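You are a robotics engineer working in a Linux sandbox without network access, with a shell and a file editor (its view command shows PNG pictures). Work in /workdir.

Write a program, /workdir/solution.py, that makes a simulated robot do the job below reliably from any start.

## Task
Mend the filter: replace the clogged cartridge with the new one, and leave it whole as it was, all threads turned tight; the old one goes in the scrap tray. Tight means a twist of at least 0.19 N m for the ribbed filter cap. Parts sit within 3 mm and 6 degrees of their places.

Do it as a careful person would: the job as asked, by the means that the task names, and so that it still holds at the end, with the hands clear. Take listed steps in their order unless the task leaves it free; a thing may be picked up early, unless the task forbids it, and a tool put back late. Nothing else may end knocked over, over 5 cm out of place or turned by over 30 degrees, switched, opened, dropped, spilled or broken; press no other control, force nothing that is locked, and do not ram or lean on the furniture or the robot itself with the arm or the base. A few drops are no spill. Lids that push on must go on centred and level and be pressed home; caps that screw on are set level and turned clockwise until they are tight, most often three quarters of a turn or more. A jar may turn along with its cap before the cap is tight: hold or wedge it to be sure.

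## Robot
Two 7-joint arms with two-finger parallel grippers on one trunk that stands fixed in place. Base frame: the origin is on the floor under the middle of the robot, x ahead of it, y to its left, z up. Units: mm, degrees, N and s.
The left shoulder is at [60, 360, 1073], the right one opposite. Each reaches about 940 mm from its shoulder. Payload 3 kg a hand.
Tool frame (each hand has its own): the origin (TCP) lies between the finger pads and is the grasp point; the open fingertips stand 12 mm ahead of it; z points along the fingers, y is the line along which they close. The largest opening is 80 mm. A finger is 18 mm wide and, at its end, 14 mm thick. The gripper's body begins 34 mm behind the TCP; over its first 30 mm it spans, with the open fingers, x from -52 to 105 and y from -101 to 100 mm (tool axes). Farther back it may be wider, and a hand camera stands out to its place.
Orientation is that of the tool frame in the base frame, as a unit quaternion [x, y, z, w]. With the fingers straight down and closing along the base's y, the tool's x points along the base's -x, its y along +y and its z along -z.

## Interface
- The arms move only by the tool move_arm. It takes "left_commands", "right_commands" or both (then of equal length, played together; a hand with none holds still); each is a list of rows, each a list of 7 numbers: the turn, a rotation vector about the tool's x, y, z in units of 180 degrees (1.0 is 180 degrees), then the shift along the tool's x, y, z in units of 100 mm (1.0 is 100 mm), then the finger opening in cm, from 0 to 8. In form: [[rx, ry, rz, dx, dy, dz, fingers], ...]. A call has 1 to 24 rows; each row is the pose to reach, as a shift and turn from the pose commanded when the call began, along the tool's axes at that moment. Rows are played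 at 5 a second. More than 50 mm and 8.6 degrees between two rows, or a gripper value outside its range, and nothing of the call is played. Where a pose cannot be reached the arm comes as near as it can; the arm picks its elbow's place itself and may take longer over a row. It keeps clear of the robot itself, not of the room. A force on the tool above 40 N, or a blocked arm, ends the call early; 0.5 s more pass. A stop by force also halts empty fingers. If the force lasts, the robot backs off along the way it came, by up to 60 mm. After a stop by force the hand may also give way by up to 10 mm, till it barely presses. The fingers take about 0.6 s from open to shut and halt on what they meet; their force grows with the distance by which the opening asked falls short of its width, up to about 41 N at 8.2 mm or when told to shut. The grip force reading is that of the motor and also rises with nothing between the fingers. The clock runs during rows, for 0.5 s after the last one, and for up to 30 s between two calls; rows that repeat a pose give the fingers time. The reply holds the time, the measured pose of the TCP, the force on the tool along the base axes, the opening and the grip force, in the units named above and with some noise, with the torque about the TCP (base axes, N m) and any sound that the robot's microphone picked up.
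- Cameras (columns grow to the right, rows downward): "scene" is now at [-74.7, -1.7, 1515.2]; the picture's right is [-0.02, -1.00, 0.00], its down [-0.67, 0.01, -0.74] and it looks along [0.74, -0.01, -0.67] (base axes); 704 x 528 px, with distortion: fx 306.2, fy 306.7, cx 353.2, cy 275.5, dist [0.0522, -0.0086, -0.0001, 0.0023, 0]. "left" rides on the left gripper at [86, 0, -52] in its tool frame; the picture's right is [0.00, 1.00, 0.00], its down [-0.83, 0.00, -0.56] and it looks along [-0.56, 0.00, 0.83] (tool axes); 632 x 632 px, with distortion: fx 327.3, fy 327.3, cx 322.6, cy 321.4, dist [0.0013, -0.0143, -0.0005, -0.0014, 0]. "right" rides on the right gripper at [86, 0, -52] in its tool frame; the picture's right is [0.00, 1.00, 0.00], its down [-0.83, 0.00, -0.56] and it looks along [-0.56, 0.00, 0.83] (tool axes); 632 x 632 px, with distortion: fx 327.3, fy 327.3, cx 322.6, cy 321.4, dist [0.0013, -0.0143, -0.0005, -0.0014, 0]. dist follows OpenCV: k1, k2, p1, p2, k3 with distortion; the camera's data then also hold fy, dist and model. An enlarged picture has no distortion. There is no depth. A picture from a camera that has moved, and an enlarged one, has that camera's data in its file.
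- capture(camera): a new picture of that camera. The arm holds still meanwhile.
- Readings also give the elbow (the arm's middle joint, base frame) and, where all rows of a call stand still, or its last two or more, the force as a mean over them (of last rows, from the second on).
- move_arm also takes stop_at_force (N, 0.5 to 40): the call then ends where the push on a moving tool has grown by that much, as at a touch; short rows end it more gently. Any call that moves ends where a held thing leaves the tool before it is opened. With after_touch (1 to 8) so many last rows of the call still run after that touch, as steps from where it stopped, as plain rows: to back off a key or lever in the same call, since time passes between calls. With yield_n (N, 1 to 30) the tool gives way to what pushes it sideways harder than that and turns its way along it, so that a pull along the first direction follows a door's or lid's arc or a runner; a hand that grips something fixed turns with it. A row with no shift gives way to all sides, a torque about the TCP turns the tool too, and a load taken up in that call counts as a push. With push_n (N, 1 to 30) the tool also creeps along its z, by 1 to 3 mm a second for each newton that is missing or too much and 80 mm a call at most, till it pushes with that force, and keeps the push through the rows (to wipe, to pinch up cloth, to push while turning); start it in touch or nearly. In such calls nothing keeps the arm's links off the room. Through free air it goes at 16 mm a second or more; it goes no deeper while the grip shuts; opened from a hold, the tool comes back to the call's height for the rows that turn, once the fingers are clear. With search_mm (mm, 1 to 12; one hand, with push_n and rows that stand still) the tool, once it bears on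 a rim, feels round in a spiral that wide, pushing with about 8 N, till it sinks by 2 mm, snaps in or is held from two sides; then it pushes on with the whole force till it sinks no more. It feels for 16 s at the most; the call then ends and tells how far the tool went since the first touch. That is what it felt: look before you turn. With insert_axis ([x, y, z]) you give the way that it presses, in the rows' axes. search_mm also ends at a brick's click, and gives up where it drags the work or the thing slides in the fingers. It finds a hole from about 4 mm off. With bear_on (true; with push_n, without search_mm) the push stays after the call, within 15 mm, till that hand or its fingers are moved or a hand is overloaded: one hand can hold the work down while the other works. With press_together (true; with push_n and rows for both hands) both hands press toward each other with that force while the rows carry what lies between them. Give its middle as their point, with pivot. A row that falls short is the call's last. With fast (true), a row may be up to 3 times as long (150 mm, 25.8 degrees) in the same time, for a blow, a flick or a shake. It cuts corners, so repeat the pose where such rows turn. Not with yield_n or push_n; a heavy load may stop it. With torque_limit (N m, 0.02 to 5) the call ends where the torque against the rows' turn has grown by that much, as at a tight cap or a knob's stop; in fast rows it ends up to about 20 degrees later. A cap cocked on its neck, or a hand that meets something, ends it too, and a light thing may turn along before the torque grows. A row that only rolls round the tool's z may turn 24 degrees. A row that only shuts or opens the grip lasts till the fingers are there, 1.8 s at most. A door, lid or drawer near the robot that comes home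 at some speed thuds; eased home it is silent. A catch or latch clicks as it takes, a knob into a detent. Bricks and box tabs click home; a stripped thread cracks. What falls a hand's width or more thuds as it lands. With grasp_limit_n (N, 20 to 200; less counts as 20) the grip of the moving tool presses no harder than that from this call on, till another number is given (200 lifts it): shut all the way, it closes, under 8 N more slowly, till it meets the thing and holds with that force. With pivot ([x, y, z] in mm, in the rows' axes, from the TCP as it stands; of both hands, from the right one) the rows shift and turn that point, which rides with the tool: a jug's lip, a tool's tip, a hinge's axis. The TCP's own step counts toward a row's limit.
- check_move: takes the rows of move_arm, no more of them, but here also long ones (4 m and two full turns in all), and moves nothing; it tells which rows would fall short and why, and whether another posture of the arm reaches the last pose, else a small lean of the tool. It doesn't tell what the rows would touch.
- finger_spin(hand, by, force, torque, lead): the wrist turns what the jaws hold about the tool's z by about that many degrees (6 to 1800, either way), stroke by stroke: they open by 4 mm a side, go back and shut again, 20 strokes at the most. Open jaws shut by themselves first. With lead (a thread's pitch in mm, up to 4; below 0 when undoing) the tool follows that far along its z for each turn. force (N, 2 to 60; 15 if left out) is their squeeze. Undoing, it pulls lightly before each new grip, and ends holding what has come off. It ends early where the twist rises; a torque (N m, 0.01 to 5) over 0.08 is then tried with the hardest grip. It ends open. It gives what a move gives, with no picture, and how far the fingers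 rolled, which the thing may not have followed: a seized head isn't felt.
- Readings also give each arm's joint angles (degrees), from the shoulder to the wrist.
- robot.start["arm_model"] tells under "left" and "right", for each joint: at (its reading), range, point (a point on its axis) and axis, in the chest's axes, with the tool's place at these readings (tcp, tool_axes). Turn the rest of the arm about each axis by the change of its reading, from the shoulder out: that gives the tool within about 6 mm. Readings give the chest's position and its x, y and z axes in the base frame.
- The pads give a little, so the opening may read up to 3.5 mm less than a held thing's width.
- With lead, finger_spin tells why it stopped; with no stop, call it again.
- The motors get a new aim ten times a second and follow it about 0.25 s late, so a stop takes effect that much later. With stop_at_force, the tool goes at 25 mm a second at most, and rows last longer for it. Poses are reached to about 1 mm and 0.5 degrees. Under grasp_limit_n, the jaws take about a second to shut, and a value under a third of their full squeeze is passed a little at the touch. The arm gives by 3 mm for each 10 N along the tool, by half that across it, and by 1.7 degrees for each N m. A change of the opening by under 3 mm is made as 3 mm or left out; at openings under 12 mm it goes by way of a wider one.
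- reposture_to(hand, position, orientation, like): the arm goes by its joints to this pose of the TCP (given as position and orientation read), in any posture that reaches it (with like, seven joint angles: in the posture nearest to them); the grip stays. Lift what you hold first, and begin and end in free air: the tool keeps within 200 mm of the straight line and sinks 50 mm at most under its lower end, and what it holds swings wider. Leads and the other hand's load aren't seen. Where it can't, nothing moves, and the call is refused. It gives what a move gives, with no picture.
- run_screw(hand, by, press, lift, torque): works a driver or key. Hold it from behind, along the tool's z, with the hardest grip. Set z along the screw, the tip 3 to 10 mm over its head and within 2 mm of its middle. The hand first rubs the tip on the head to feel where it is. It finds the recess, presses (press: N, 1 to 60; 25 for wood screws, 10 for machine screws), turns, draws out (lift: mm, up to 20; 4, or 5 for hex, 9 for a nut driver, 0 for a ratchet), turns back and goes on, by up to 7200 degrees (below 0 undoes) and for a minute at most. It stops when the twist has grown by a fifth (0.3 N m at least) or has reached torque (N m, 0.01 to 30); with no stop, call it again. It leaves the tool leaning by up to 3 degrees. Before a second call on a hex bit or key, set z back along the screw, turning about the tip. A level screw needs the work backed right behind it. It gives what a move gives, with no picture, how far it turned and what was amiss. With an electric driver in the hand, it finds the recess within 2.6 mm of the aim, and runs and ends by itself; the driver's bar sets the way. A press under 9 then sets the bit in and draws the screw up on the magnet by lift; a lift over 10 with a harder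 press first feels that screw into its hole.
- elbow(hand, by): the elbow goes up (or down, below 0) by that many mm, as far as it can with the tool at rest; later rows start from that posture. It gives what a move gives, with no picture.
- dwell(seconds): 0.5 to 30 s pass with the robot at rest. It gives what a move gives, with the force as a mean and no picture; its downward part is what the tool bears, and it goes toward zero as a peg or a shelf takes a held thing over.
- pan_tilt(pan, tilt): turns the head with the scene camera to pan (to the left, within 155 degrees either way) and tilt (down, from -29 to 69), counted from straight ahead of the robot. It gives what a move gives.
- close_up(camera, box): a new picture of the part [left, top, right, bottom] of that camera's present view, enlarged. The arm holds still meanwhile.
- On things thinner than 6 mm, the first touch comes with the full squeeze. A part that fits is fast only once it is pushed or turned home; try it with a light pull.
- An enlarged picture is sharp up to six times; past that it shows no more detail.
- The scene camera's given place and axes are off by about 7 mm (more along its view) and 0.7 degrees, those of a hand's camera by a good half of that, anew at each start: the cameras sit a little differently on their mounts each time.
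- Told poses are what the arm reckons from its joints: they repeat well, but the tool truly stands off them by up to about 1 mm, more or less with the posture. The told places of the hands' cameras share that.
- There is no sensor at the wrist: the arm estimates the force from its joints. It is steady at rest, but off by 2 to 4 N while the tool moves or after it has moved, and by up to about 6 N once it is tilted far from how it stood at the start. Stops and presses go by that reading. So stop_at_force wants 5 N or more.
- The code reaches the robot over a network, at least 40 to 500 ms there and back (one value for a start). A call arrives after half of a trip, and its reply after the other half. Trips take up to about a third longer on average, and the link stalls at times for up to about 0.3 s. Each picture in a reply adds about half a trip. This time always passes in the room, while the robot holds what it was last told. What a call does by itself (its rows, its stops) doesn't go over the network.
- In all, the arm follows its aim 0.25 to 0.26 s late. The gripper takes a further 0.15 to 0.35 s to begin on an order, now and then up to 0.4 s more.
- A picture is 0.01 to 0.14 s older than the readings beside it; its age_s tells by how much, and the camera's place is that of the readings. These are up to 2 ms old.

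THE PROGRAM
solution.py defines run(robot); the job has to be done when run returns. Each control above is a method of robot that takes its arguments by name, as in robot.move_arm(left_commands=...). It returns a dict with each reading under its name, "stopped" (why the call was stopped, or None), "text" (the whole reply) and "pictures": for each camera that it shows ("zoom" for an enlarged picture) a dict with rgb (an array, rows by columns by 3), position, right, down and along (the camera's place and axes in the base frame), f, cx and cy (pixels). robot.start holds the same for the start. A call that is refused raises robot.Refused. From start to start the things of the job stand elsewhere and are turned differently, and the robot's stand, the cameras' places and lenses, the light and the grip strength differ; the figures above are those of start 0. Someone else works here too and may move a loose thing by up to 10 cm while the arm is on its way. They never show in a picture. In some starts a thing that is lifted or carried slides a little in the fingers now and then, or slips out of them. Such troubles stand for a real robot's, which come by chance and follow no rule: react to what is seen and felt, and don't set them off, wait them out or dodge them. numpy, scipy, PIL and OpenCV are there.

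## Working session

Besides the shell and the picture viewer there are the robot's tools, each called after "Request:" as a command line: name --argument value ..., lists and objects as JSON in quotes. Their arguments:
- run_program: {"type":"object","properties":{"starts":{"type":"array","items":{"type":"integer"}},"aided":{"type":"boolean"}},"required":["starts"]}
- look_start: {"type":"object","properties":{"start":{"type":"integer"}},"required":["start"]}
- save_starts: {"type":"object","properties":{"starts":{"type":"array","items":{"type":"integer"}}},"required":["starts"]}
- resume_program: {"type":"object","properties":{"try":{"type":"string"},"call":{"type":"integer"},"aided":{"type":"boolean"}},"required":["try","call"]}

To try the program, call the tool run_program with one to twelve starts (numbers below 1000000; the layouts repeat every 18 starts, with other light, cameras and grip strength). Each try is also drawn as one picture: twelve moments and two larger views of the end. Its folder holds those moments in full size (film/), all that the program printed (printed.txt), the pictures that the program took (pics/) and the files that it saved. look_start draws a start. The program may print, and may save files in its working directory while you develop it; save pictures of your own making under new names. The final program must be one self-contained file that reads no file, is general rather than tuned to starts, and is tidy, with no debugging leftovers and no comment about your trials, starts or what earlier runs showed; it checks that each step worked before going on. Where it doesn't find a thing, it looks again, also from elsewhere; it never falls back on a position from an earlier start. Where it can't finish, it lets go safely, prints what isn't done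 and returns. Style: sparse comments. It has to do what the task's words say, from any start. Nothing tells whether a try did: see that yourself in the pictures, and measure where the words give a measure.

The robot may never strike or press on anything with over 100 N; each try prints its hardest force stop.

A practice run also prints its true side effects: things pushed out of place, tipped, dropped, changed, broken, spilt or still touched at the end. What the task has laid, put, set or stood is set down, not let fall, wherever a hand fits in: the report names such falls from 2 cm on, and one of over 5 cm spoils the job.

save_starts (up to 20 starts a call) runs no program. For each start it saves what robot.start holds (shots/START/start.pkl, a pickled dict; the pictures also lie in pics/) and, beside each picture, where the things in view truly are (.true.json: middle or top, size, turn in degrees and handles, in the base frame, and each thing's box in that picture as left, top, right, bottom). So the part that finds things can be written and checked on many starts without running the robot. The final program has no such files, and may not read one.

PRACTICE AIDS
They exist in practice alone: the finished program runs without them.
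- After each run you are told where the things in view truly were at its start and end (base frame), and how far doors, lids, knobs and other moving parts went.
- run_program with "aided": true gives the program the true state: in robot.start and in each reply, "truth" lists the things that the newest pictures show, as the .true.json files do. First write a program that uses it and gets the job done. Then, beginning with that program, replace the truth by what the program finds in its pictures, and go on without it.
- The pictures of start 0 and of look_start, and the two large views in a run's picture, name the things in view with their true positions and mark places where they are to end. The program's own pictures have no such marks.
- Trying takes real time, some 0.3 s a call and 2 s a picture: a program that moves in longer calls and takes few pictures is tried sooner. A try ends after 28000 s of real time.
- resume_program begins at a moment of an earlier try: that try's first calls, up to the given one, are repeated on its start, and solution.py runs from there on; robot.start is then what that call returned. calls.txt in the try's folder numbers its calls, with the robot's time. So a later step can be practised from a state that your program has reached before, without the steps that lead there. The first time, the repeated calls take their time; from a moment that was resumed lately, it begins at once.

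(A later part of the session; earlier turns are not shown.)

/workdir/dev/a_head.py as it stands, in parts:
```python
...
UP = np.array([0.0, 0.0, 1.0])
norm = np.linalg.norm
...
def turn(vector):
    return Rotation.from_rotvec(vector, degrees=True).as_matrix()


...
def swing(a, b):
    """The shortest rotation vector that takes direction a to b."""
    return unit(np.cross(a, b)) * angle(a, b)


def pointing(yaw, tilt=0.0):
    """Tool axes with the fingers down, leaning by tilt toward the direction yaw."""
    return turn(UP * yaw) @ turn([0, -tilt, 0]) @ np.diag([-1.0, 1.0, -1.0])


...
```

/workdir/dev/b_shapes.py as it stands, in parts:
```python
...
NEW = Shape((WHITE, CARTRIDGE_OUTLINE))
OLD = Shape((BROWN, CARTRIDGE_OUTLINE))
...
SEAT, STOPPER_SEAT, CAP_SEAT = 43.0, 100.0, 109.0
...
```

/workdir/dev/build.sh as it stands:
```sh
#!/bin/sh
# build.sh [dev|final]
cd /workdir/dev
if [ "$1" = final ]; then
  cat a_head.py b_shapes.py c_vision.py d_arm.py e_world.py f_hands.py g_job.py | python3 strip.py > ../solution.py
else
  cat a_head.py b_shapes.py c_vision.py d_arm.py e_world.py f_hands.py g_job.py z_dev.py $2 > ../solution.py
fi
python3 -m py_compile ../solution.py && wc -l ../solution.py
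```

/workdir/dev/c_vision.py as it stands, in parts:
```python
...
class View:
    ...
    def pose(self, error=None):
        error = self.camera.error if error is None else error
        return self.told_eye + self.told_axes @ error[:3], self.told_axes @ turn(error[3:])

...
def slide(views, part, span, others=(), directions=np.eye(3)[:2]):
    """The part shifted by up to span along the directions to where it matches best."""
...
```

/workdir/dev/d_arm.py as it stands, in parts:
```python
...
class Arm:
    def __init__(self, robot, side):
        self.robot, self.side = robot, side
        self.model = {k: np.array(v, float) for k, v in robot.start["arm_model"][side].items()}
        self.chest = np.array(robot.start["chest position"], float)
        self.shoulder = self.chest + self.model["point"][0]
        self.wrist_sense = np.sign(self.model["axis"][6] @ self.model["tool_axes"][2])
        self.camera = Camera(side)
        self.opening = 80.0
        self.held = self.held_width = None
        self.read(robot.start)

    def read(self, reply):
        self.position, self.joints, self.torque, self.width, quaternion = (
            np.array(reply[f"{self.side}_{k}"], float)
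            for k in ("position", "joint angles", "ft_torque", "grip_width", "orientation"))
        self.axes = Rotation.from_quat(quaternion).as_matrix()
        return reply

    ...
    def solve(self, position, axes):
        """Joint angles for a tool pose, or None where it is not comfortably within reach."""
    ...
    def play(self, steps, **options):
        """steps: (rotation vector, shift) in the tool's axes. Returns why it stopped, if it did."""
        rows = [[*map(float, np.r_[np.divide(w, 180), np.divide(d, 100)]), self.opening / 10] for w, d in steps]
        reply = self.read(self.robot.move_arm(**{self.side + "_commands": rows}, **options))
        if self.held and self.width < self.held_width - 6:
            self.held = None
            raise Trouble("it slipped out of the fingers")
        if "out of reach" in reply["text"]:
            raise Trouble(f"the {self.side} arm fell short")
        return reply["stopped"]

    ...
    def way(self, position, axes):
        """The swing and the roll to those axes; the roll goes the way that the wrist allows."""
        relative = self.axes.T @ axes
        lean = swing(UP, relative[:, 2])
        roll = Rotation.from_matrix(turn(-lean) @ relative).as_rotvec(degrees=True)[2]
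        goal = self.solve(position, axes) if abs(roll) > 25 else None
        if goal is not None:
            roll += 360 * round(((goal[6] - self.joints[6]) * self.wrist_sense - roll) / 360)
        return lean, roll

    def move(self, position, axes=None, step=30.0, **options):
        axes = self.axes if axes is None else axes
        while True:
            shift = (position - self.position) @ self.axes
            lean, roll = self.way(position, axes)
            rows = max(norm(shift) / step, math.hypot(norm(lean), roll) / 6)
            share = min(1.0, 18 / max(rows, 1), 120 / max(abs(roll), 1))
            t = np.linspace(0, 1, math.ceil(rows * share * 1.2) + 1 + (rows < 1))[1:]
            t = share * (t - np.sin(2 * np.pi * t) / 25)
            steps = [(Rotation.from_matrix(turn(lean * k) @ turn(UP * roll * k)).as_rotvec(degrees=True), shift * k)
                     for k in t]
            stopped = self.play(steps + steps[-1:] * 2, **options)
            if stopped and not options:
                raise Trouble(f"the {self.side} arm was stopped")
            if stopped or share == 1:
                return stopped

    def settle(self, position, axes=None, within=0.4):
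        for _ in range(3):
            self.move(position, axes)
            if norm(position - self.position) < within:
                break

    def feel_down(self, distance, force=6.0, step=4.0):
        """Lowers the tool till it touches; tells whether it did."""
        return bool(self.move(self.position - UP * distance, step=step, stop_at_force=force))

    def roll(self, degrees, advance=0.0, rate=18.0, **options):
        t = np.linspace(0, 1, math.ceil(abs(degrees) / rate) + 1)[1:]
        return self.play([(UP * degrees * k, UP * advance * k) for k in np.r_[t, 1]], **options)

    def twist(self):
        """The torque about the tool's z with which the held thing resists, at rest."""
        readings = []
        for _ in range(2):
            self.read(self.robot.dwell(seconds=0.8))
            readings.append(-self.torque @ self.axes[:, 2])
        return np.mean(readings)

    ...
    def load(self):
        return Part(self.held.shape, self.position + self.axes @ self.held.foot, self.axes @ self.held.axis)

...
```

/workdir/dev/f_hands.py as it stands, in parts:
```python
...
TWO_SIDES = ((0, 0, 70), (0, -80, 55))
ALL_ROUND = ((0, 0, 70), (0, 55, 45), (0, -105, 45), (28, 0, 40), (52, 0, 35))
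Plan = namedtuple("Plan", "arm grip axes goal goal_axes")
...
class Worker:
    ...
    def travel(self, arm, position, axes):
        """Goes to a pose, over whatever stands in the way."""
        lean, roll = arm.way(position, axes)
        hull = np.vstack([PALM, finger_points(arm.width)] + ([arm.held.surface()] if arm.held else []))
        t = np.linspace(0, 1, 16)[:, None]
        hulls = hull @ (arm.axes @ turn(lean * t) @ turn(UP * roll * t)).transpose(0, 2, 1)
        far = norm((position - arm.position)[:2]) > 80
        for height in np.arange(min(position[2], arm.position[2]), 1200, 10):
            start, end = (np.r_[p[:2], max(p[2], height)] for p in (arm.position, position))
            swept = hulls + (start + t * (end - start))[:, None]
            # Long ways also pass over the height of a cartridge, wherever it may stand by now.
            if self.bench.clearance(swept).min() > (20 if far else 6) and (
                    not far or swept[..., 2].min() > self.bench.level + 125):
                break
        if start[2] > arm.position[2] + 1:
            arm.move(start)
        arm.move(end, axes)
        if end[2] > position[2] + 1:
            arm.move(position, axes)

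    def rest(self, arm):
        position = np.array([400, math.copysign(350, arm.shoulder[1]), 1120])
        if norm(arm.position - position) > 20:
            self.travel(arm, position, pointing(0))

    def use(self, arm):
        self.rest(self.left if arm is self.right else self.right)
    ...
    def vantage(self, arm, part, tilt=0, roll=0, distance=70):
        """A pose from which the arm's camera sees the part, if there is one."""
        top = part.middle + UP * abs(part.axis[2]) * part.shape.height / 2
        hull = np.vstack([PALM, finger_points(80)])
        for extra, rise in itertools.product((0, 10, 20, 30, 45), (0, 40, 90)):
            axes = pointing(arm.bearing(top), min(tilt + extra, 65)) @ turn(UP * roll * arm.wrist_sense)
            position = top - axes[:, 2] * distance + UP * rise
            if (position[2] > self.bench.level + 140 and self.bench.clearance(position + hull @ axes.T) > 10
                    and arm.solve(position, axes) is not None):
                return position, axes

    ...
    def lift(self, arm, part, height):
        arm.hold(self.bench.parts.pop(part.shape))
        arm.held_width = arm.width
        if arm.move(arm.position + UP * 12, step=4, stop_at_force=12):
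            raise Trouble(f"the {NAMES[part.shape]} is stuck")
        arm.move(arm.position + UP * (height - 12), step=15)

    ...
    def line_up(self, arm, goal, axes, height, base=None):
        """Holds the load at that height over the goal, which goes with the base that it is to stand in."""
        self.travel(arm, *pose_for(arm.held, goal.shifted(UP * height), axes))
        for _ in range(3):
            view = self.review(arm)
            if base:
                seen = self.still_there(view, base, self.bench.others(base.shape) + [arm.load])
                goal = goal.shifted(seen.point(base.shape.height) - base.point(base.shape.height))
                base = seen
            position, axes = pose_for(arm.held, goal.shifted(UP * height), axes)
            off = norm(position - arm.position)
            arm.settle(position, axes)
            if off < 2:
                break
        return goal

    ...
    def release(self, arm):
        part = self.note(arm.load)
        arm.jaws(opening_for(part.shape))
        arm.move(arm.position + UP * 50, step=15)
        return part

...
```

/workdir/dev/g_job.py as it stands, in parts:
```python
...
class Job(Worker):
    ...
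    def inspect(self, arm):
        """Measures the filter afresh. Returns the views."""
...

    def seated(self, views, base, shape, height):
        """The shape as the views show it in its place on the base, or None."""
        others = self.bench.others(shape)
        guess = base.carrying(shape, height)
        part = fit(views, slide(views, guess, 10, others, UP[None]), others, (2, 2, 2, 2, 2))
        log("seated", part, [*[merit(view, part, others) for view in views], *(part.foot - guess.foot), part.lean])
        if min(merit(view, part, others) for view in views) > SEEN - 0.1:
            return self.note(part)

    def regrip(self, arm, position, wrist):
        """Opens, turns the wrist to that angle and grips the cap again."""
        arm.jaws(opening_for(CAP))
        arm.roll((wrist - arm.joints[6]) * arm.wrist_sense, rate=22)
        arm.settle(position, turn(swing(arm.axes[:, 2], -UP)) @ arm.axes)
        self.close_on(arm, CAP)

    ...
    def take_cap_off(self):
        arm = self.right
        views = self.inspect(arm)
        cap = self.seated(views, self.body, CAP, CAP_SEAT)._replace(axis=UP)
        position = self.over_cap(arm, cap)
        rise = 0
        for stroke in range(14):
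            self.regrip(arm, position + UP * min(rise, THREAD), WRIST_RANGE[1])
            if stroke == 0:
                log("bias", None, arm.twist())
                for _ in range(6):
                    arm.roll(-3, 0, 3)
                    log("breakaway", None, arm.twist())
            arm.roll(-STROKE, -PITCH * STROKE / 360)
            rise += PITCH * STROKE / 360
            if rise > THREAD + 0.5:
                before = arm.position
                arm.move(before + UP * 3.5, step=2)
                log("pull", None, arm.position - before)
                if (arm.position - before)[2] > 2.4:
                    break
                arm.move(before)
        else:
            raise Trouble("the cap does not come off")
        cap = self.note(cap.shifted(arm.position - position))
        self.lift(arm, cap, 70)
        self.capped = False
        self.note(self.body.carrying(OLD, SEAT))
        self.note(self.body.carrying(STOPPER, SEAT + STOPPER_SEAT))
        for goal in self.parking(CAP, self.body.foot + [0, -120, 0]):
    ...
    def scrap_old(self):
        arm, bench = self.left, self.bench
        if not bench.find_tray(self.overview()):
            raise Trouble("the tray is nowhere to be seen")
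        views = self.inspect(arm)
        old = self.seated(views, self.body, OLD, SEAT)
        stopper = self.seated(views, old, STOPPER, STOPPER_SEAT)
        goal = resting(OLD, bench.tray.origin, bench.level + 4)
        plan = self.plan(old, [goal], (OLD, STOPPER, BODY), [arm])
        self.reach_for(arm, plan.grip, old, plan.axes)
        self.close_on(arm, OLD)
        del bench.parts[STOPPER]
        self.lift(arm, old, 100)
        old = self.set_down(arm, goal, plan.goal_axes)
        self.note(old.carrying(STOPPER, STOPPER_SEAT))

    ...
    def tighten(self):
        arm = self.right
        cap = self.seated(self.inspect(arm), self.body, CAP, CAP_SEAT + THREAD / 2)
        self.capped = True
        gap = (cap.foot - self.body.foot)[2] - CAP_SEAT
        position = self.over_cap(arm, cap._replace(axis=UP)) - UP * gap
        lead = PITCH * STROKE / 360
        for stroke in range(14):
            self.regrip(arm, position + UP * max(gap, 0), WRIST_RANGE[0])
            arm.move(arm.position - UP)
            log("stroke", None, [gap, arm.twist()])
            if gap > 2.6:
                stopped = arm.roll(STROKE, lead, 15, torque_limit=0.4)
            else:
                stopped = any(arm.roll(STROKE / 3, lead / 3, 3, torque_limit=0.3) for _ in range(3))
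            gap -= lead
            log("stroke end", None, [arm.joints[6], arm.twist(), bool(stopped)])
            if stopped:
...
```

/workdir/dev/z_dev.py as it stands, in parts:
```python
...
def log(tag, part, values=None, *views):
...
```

```bash
cd /workdir && python3 - <<'E'
import pickle
C=pickle.load(open('runs/012_start13/rec.pkl','rb'))['calls']
print(C[117][2]['text'])
p='dev/d_arm.py'; s=open(p).read()
s=s.replace('''        self.read(robot.start)

''','''        self.read(robot.start)
        self.aim = self.position, self.axes

''')
s=s.replace('''        reply = self.read(self.robot.move_arm(**{self.side + "_commands": rows}, **options))
''','''        reply = self.read(self.robot.move_arm(**{self.side + "_commands": rows}, **options))
        (position, axes), (rotation, shift) = self.aim, steps[-1]
        position, axes = position + axes @ shift, axes @ turn(rotation)
        trust = 1 if reply["stopped"] or "out of reach" in reply["text"] else 0.3 if norm(shift) > 10 else 0
        self.aim = (position + trust * (self.position - position),
                    axes @ turn(trust * Rotation.from_matrix(axes.T @ self.axes).as_rotvec(degrees=True)))
''')
s=s.replace("relative = self.axes.T @ axes","relative = self.aim[1].T @ axes")
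s=s.replace('''        axes = self.axes if axes is None else axes
        while True:
            shift = (position - self.position) @ self.axes
''','''        axes = self.aim[1] if axes is None else axes
        while True:
            shift = (position - self.aim[0]) @ self.aim[1]
''')
a=s.index("    def settle("); b=s.index("    def feel_down")
s=s[:a]+'''    def rise(self, distance, step=15.0, **options):
        return self.move(self.aim[0] + UP * distance, step=step, **options)

    def straighten(self):
        """Takes the usual posture for the present pose."""
        joints = self.solve(*self.aim)
        if joints is not None and abs(joints - self.joints).max() > 20:
            self.read(self.robot.reposture_to(hand=self.side, position=self.aim[0].tolist(), like=joints.tolist(),
                                              orientation=Rotation.from_matrix(self.aim[1]).as_quat().tolist()))
            self.aim = self.position, self.axes

'''+s[b:]
s=s.replace("return bool(self.move(self.position - UP * distance, step=step, stop_at_force=force))","return bool(self.rise(-distance, step, stop_at_force=force))")
open(p,'w').write(s)
p='dev/f_hands.py'; s=open(p).read()
s=s.replace("(28, 0, 40), (52, 0, 35))","(25, -30, 40), (42, 0, 35))")
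s=s.replace("min(tilt + extra, 65)","min(tilt + extra, 55)")
s=s.replace('''            self.travel(arm, position, pointing(0))
''','''            self.travel(arm, position, pointing(0))
            arm.straighten()
''')
s=s.replace("arm.move(arm.position + UP * 12, step=4, stop_at_force=12)","arm.rise(12, 4, stop_at_force=12)").replace("arm.move(arm.position + UP * (height - 12), step=15)","arm.rise(height - 12)").replace("arm.move(arm.position + UP * 50, step=15)","arm.rise(50)")
s=s.replace("arm.settle(position, axes)","arm.move(position, axes)")
open(p,'w').write(s)
p='dev/g_job.py'; s=open(p).read()
s=s.replace("arm.settle(position, turn(swing(arm.axes[:, 2], -UP)) @ arm.axes)","arm.move(position, turn(swing(arm.aim[1][:, 2], -UP)) @ arm.aim[1])")
s=s.replace("arm.move(arm.position + UP * 50, step=15)","arm.rise(50)").replace("arm.move(arm.position - UP)","arm.rise(-1)")
s=s.replace("arm.move(before + UP * 3.5, step=2)","arm.rise(4, 2)").replace("arm.move(before)","arm.rise(-4)")
s=s.replace('''    def seated(self, views, base, shape, height):''','''    def seated(self, views, base, shape, height, play=10):''')
s=s.replace("slide(views, guess, 10, others, UP[None]), others, (2, 2, 2, 2, 2))","slide(views, guess, play, others, UP[None]), others, (2, 2, 0.01 + play / 5, 2, 2))")
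s=s.replace("self.seated(views, self.body, OLD, SEAT)","self.seated(views, self.body, OLD, SEAT, 0)")
s=s.replace('''        views = self.inspect(arm)
        new = self.seated(views, self.body, NEW, SEAT)''','''        views = self.inspect(arm)
        new = self.seated(views, self.body, NEW, SEAT, 0)''')
s=s.replace('''                log("bias", None, arm.twist())
                for _ in range(6):
                    arm.roll(-3, 0, 3)
                    log("breakaway", None, arm.twist())
''','''                b = [arm.torque[2]]
                for _ in range(4):
                    arm.roll(-3, 0, 3)
                    b.append(arm.torque[2])
                log("breakaway", None, b)
''')
open(p,'w').write(s)
E
dev/build.sh dev
```

```text
clock: 222.2
left_position: [400.1, 349.7, 1121.3]
left_orientation: [0.0, 1.0, 0.002, -0.001]
left_wrist_force: [2.0, 0.6, 0.5]
left_ft_torque: [-0.12, 0.19, 0.05]
left_grip_width: 80.0
left_grip_force: 0.1
left_joint angles: [-39.9, -48.4, 33.3, 146.4, 24.6, 78.1, -21.8]
left_elbow: [-56.9, 202.9, 1334.2]
right_position: [760.1, -119.1, 789.9]
right_orientation: [0.097, 0.995, -0.001, 0.003]
right_wrist_force: [1.9, 0.9, 1.7]
right_ft_torque: [-0.1, 0.37, 0.05]
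right_grip_width: 53.4
right_grip_force: 32.6
right_joint angles: [18.4, 55.3, 0.9, 75.5, -1.4, 48.9, 31.0]
right_elbow: [351.0, -262.1, 1185.0]
right joints allow a turn about the tool's z of: [100.0, -260.0]
chest position: [0.0, 0.1, 1073.0]
chest axes: [[1.0, 0.0, 0.0], [0.0, 1.0, 0.0], [0.0, 0.0, 1.0]]
head pan, tilt: [9.6, 44.9]
stopped in row 9 (right hand): the force on the tool changed by as much as was asked; the commanded pose now lies on the row's line, as far along as the tool got
1186 ../solution.py
```

Request:
run_program --starts '[13]' --aided true

```text
start 13: the program ran to its end; ended at 638 s after 330 calls; force stops 0; side effects: none; picture: runs/013_start13/film.png
truly, at the start (base frame, mm): washer filter body middle [686.0, 8.0, 802.0], turned -77.0 degrees; cartridge middle [647.0, -194.0, 794.0], turned -155.0 degrees; ribbed filter cap middle [686.0, 8.0, 882.0], turned -77.0 degrees; clogged cartridge middle [686.0, 8.0, 837.0], turned -77.0 degrees; scrap tray top [620.0, 310.0, 744.0], turned -90.0 degrees; scrap tray middle [620.0, 310.0, 757.0], turned -90.0 degrees
truly, at the end (base frame, mm): washer filter body middle [685.0, 8.0, 802.0], turned -77.0 degrees; cartridge middle [686.0, 7.0, 837.0], turned -140.0 degrees; cartridge stopper middle [686.0, 7.0, 896.0], turned -76.0 degrees; ribbed filter cap middle [685.0, 8.0, 882.0], turned -105.0 degrees; clogged cartridge middle [589.0, 322.0, 798.0], turned -51.0 degrees; scrap tray top [620.0, 310.0, 744.0], turned -90.0 degrees; scrap tray middle [620.0, 310.0, 757.0], turned -90.0 degrees
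now l
188   396s lowered  cap [684.5   7.9 891.5] lean 0.1 err [-0.5 -0.1  0.5] tilt 0 [-0.68 -0.24 -0.25]
== tighten
192   401s first    filter [684.8   8.1 803.2] lean 0.0 err [-0.2  0.1  1.1] tilt 0 0.6596950560577156
194   405s study    filter [684.6   8.  803.7] lean 0.0 err [-0.4 -0.   1.7] tilt 0 [0.64 0.61]
194   405s seated   cap [684.6   8.  891.3] lean 0.0 err [-0.4 -0.   0.3] tilt 0 [0.75 0.75 0.   0.02 3.63 0.05]
196   410s there    cap [684.8   7.9 891.7] lean 0.1 err [-0.2 -0.1  0.7] tilt 0 [ 0.76  0.15 -0.08  0.39]
201   420s closed   53.1
204   424s stroke   [ 8.13 -0.24]
207   430s stroke end [28.1 -0.3  0. ]
211   438s closed   52.9
214   442s stroke   [ 6.88 -0.2 ]
217   448s stroke end [29.4  -0.17  0.  ]
221   455s closed   52.7
224   459s stroke   [5.63 0.09]
227   464s stroke end [29.9  -0.07  0.  ]
231   471s closed   52.7
234   475s stroke   [ 4.38 -0.09]
237   481s stroke end [29.9  -0.16  0.  ]
241   488s closed   52.9
244   492s stroke   [ 3.13 -0.28]
247   499s stroke end [29.8  -0.11  0.  ]
251   506s closed   52.7
254   510s stroke   [ 1.88 -0.23]
259   529s stroke end [29.5  -0.21  0.  ]
263   536s closed   52.4
266   540s stroke   [ 0.63 -0.17]
      stop: stopped in row 13 (right hand): the torque grew by the amount asked; the commanded pose is now the measured on
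269   547s stroke end [-75.4   -0.08   1.  ]
271   550s twist    -0.07959721521138305
274   553s twist    -0.1397892563678922
277   557s twist    -0.17999640110126303
280   561s twist    -0.27524670771634757
283   564s twist    -0.1648350146931443
286   568s twist    -0.08935344922488767
289   572s twist    -0.09013632991499028
292   576s twist    -0.14470694462488637
297   583s closed   52.7
300   587s stroke   [-0.62  0.03]
      stop: stopped in row 9 (right hand): the torque grew by the amount asked; the commanded pose is now the measured one
305   601s stroke end [-1.1 -0.4  1. ]
307   604s twist    -0.363747193160349
310   607s twist    0.17022554934335954
313   611s twist    0.21087989220787792
316   615s twist    0.14549330257206927
319   618s twist    0.8746923525290793
322   623s open twist -0.17475573773441205
325   626s first    closed [684.4   7.9 828.6] lean 0.0 err [-0.6 -0.1  1.6] tilt 0 0.7398879592483109
327   630s study    closed [684.5   8.  828.5] lean 0.0 err [-0.5 -0.   1.5] tilt 0 [0.71 0.69]
327   630s seated   cap [684.5   8.  883. ] lean 0.1 err [-0.5 -0.   1. ] tilt 0 [ 0.77  0.75 -0.07 -0.   -0.02  0.12]
cpu 13.257795359 clock 637.6
```

```bash
cd /workdir; cat runs/013_start13/printed.txt | cut -c1-170
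```

```text
== survey
  5    12s first    closed [684.7   6.2 828.6] lean 0.0 err [-1.3 -1.8  1.6] tilt 0 0.6949846331043877
 14    31s study    closed [685.7   6.7 828.7] lean 0.0 err [-0.3 -1.3  1.7] tilt 0 [0.66 0.72 0.46 0.57 0.65]
 18    43s first    closed [686.2   8.1 830.2] lean 0.0 err [0.2 0.1 3.2] tilt 0 0.7447911560765564
 27    62s study    closed [684.8   7.9 828.4] lean 0.0 err [-1.2 -0.1  1.4] tilt 0 [0.71 0.67 0.69 0.68 0.65]
 27    62s cameras  [ 0.45  0.02  2.4   0.08  0.12 -0.08 -0.19 -3.25 -0.03 -0.33  0.26 -0.36]
== take_cap_off
 29    66s first    closed [684.6   7.9 828.7] lean 0.0 err [-1.4 -0.1  1.7] tilt 0 0.7421667032720499
 31    71s study    closed [684.8   7.9 828.4] lean 0.0 err [-1.2 -0.1  1.4] tilt 0 [0.71 0.7 ]
 31    71s seated   cap [684.8   8.  882.9] lean 0.1 err [-1.2 -0.   0.9] tilt 0 [ 0.77  0.77 -0.08  0.02 -0.04  0.14]
 33    75s there    cap [684.3   7.9 882.7] lean 0.2 err [-1.7 -0.1  0.7] tilt 0 [ 0.78 -0.54 -0.13 -0.15]
 38    84s closed   53.4
 42    88s breakaway [-0.03 -0.43 -0.45 -0.22 -0.29]
 47    98s closed   52.9
 52   107s closed   52.9
 57   116s closed   52.9
 62   126s closed   52.7
 67   135s closed   52.7
 72   144s closed   52.7
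 77   154s closed   52.7
 79   158s pull     [ 0.1 -0.1  3.7]
 85   173s held     cap [ 759.8 -120.3  798.4] lean 0.1 err [-1.2  0.7 -0.6] tilt 0 [ 0.61 -0.37 -0.04 -0.17]
 85   173s loose    cap [ 759.8 -120.2  798.4] lean 0.1 err [-1.2  0.8 -0.6] tilt 0 [ 0.61 -0.39 -0.03 -0.17]
      stop: stopped in row 10 (right hand): the force on the tool changed by as much as was asked; the commanded pose now 
 88   180s lowered  cap [ 760.2 -120.   773.1] lean 0.1 err [-0.8  1.   0.1] tilt 0 [ 0.24  0.05 -0.75]
== scrap_old
 95   194s first    filter [686.    6.5 802.9] lean 0.0 err [ 1.  -1.5  0.8] tilt 0 0.6167968382318336
 97   199s study    filter [685.6   6.6 803.6] lean 0.0 err [ 0.6 -1.4  1.5] tilt 0 [0.6  0.56]
 97   199s seated   old cartridge [685.2   7.2 838.1] lean 1.2 err [ 0.2 -0.8  1.1] tilt 0 [ 0.46  0.47 -0.93  1.57  0.01  1.17]
 97   199s seated   stopper [685.6   6.7 896.9] lean 1.2 err [ 0.6 -1.3  0.9] tilt 0 [ 0.73  0.72 -0.15  0.6  -0.59  1.21]
 99   204s there    old cartridge [685.5   7.  838. ] lean 1.0 err [ 0.5 -1.   1. ] tilt 0 [ 0.44  0.23 -0.38 -0.02]
101   208s closed   32.9
107   220s held     old cartridge [591.1 322.6 824. ] lean 1.2 err [ 1.1 -0.4  1. ] tilt 1 [ 0.61  1.89 -1.09 -0.09]
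107   220s loose    old cartridge [592.8 322.3 815.9] lean 3.3 err [ 2.8 -0.7 -7.1] tilt 1 [ 0.65  5.66 -1.51 -8.07]
      stop: stopped in row 8 (left hand): the force on the tool changed by as much as was asked; the commanded pose now li
110   226s lowered  old cartridge [591.2 322.9 798.9] lean 0.2 err [ 1.2 -0.1  0.9] tilt 0 [1.36 0.32 0.03]
== insert_new
116   239s first    filter [685.2   8.5 801.9] lean 0.0 err [ 0.2  0.5 -0.2] tilt 0 0.6873602730887277
118   243s study    filter [684.6   8.2 802.7] lean 0.0 err [-0.4  0.2  0.6] tilt 0 [0.64 0.66]
120   248s first    new cartridge [ 647.6 -192.6  793.7] lean 0.3 err [ 0.6  1.4 -0.3] tilt 0 0.8038113911946615
122   253s study    new cartridge [ 646.3 -192.8  794.2] lean 0.2 err [-0.7  1.2  0.2] tilt 0 [0.79 0.79]
124   258s there    new cartridge [ 647.1 -193.2  794. ] lean 0.3 err [0.1 0.8 0. ] tilt 0 [ 0.8   1.32 -0.4  -0.2 ]
126   262s closed   33.1
132   272s held     new cartridge [685.4   8.3 930.3] lean 0.8 err [0.4 0.3 0.3] tilt 0 [ 0.67  1.71  0.55 -0.33]
132   272s loose    new cartridge [685.5   8.4 930.1] lean 0.7 err [0.5 0.4 0.1] tilt 0 [ 0.67  1.84  0.61 -0.46]
132   272s there    filter [685.3   8.5 802.6] lean 0.1 err [0.3 0.5 0.5] tilt 0 [ 0.64  0.63  0.4  -0.08]
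      stop: stopped in row 9 (right hand): the force on the tool changed by as much as was asked; the commanded pose now l
135   281s lowered  new cartridge [686.3   8.3 836.9] lean 0.2 err [ 0.3  0.3 -0.1] tilt 1 [ 0.9  -0.17 -0.23]
== insert_stopper
140   295s first    filter [686.1   6.3 802.6] lean 0.0 err [ 1.1 -1.7  0.6] tilt 0 0.6171351513230657
142   299s study    filter [685.5   6.7 803.9] lean 0.0 err [ 0.5 -1.3  1.9] tilt 0 [0.58 0.55]
142   299s seated   new cartridge [685.6   6.4 837.7] lean 0.2 err [-0.4 -0.6  0.7] tilt 0 [ 0.69  0.64 -0.07 -0.41 -0.74  0.23]
146   308s first    old cartridge [590.1 322.7 799.1] lean 0.1 err [ 1.1 -0.3  1.1] tilt 0 0.6653600420270648
148   312s study    old cartridge [589.1 322.7 801. ] lean 0.2 err [ 0.1 -0.3  3. ] tilt 0 [0.65 0.61]
148   312s seated   stopper [588.9 323.  858.7] lean 1.4 err [-0.1 -1.   1.7] tilt 0 [ 0.68  0.72 -0.34  0.41 -1.84  1.35]
150   317s there    stopper [588.9 322.9 858.5] lean 1.3 err [-0.1 -1.1  1.5] tilt 0 [ 0.71 -0.   -0.14 -0.11]
152   322s closed   14.5
158   332s held     stopper [684.7   6.  913.2] lean 1.6 err [-0.3 -0.   0.2] tilt 1 [ 0.68 -0.73 -0.79 -0.82]
158   332s loose    stopper [685.6   5.2 912.5] lean 0.9 err [ 0.6 -0.8 -0.5] tilt 1 [ 0.65  0.6  -1.68 -1.54]
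158   332s there    new cartridge [685.7   6.3 837.5] lean 0.2 err [-0.3 -0.7  0.5] tilt 0 [ 0.65  0.14 -0.1  -0.2 ]
      stop: stopped in row 10 (left hand): the force on the tool changed by as much as was asked; the commanded pose now l
161   338s lowered  stopper [685.9   6.3 896.9] lean 0.3 err [-0.1 -0.7 -0.1] tilt 0 [ 0.04 -0.16 -0.06]
== put_cap_on
167   352s first    filter [685.    8.3 802.4] lean 0.0 err [-0.   0.3  0.3] tilt 0 0.6232875846546783
169   357s study    filter [684.5   8.2 803.4] lean 0.0 err [-0.5  0.2  1.3] tilt 0 [0.65 0.63]
169   357s seated   new cartridge [684.8   7.4 837.9] lean 0.6 err [-1.2  0.4  0.9] tilt 0 [ 0.46  0.42 -0.12 -1.21  0.    0.65]
169   357s seated   stopper [685.2   7.3 896.4] lean 1.0 err [-0.8  0.3  0.4] tilt 0 [ 0.74  0.7  -0.02 -0.69 -0.97  1.01]
173   365s first    cap [ 760.6 -120.   774.3] lean 0.1 err [-0.4  1.   1.3] tilt 0 0.7877931382921007
175   369s study    cap [ 760.3 -120.1  774.7] lean 0.2 err [-0.7  0.9  1.7] tilt 0 [0.76 0.75]
177   374s there    cap [ 760.1 -120.1  774.3] lean 0.3 err [-0.9  0.9  1.3] tilt 0 [ 0.78 -0.05 -0.   -0.43]
179   379s closed   52.4
185   389s held     cap [684.1   8.4 954.2] lean 0.5 err [-0.9  0.4  0.2] tilt 1 [ 0.65 -0.   -0.15 -1.24]
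185   389s loose    cap [684.1   8.4 954.2] lean 0.5 err [-0.9  0.4  0.2] tilt 1 [ 0.65  0.01 -0.14 -1.28]
185   389s there    filter [685.2   8.3 803.3] lean 0.1 err [0.2 0.3 1.2] tilt 0 [ 0.65  0.75  0.24 -0.09]
      stop: stopped in row 6 (right hand): the force on the tool changed by as much as was asked; the commanded pose now l
188   396s lowered  cap [684.5   7.9 891.5] lean 0.1 err [-0.5 -0.1  0.5] tilt 0 [-0.68 -0.24 -0.25]
== tighten
192   401s first    filter [684.8   8.1 803.2] lean 0.0 err [-0.2  0.1  1.1] tilt 0 0.6596950560577156
194   405s study    filter [684.6   8.  803.7] lean 0.0 err [-0.4 -0.   1.7] tilt 0 [0.64 0.61]
194   405s seated   cap [684.6   8.  891.3] lean 0.0 err [-0.4 -0.   0.3] tilt 0 [0.75 0.75 0.   0.02 3.63 0.05]
196   410s there    cap [684.8   7.9 891.7] lean 0.1 err [-0.2 -0.1  0.7] tilt 0 [ 0.76  0.15 -0.08  0.39]
201   420s closed   53.1
204   424s stroke   [ 8.13 -0.24]
207   430s stroke end [28.1 -0.3  0. ]
211   438s closed   52.9
214   442s stroke   [ 6.88 -0.2 ]
217   448s stroke end [29.4  -0.17  0.  ]
221   455s closed   52.7
224   459s stroke   [5.63 0.09]
227   464s stroke end [29.9  -0.07  0.  ]
231   471s closed   52.7
234   475s stroke   [ 4.38 -0.09]
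237   481s stroke end [29.9  -0.16  0.  ]
241   488s closed   52.9
244   492s stroke   [ 3.13 -0.28]
247   499s stroke end [29.8  -0.11  0.  ]
251   506s closed   52.7
254   510s stroke   [ 1.88 -0.23]
259   529s stroke end [29.5  -0.21  0.  ]
263   536s closed   52.4
266   540s stroke   [ 0.63 -0.17]
      stop: stopped in row 13 (right hand): the torque grew by the amount asked; the commanded pose is now the measured on
269   547s stroke end [-75.4   -0.08   1.  ]
271   550s twist    -0.07959721521138305
274   553s twist    -0.1397892563678922
277   557s twist    -0.17999640110126303
280   561s twist    -0.27524670771634757
283   564s twist    -0.1648350146931443
286   568s twist    -0.08935344922488767
289   572s twist    -0.09013632991499028
292   576s twist    -0.14470694462488637
297   583s closed   52.7
300   587s stroke   [-0.62  0.03]
      stop: stopped in row 9 (right hand): the torque grew by the amount asked; the commanded pose is now the measured one
305   601s stroke end [-1.1 -0.4  1. ]
307   604s twist    -0.363747193160349
310   607s twist    0.17022554934335954
313   611s twist    0.21087989220787792
316   615s twist    0.14549330257206927
319   618s twist    0.8746923525290793
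322   623s open twist -0.17475573773441205
325   626s first    closed [684.4   7.9 828.6] lean 0.0 err [-0.6 -0.1  1.6] tilt 0 0.7398879592483109
327   630s study    closed [684.5   8.  828.5] lean 0.0 err [-0.5 -0.   1.5] tilt 0 [0.71 0.69]
327   630s seated   cap [684.5   8.  883. ] lean 0.1 err [-0.5 -0.   1. ] tilt 0 [ 0.77  0.75 -0.07 -0.   -0.02  0.12]
cpu 13.257795359 clock 637.6
```

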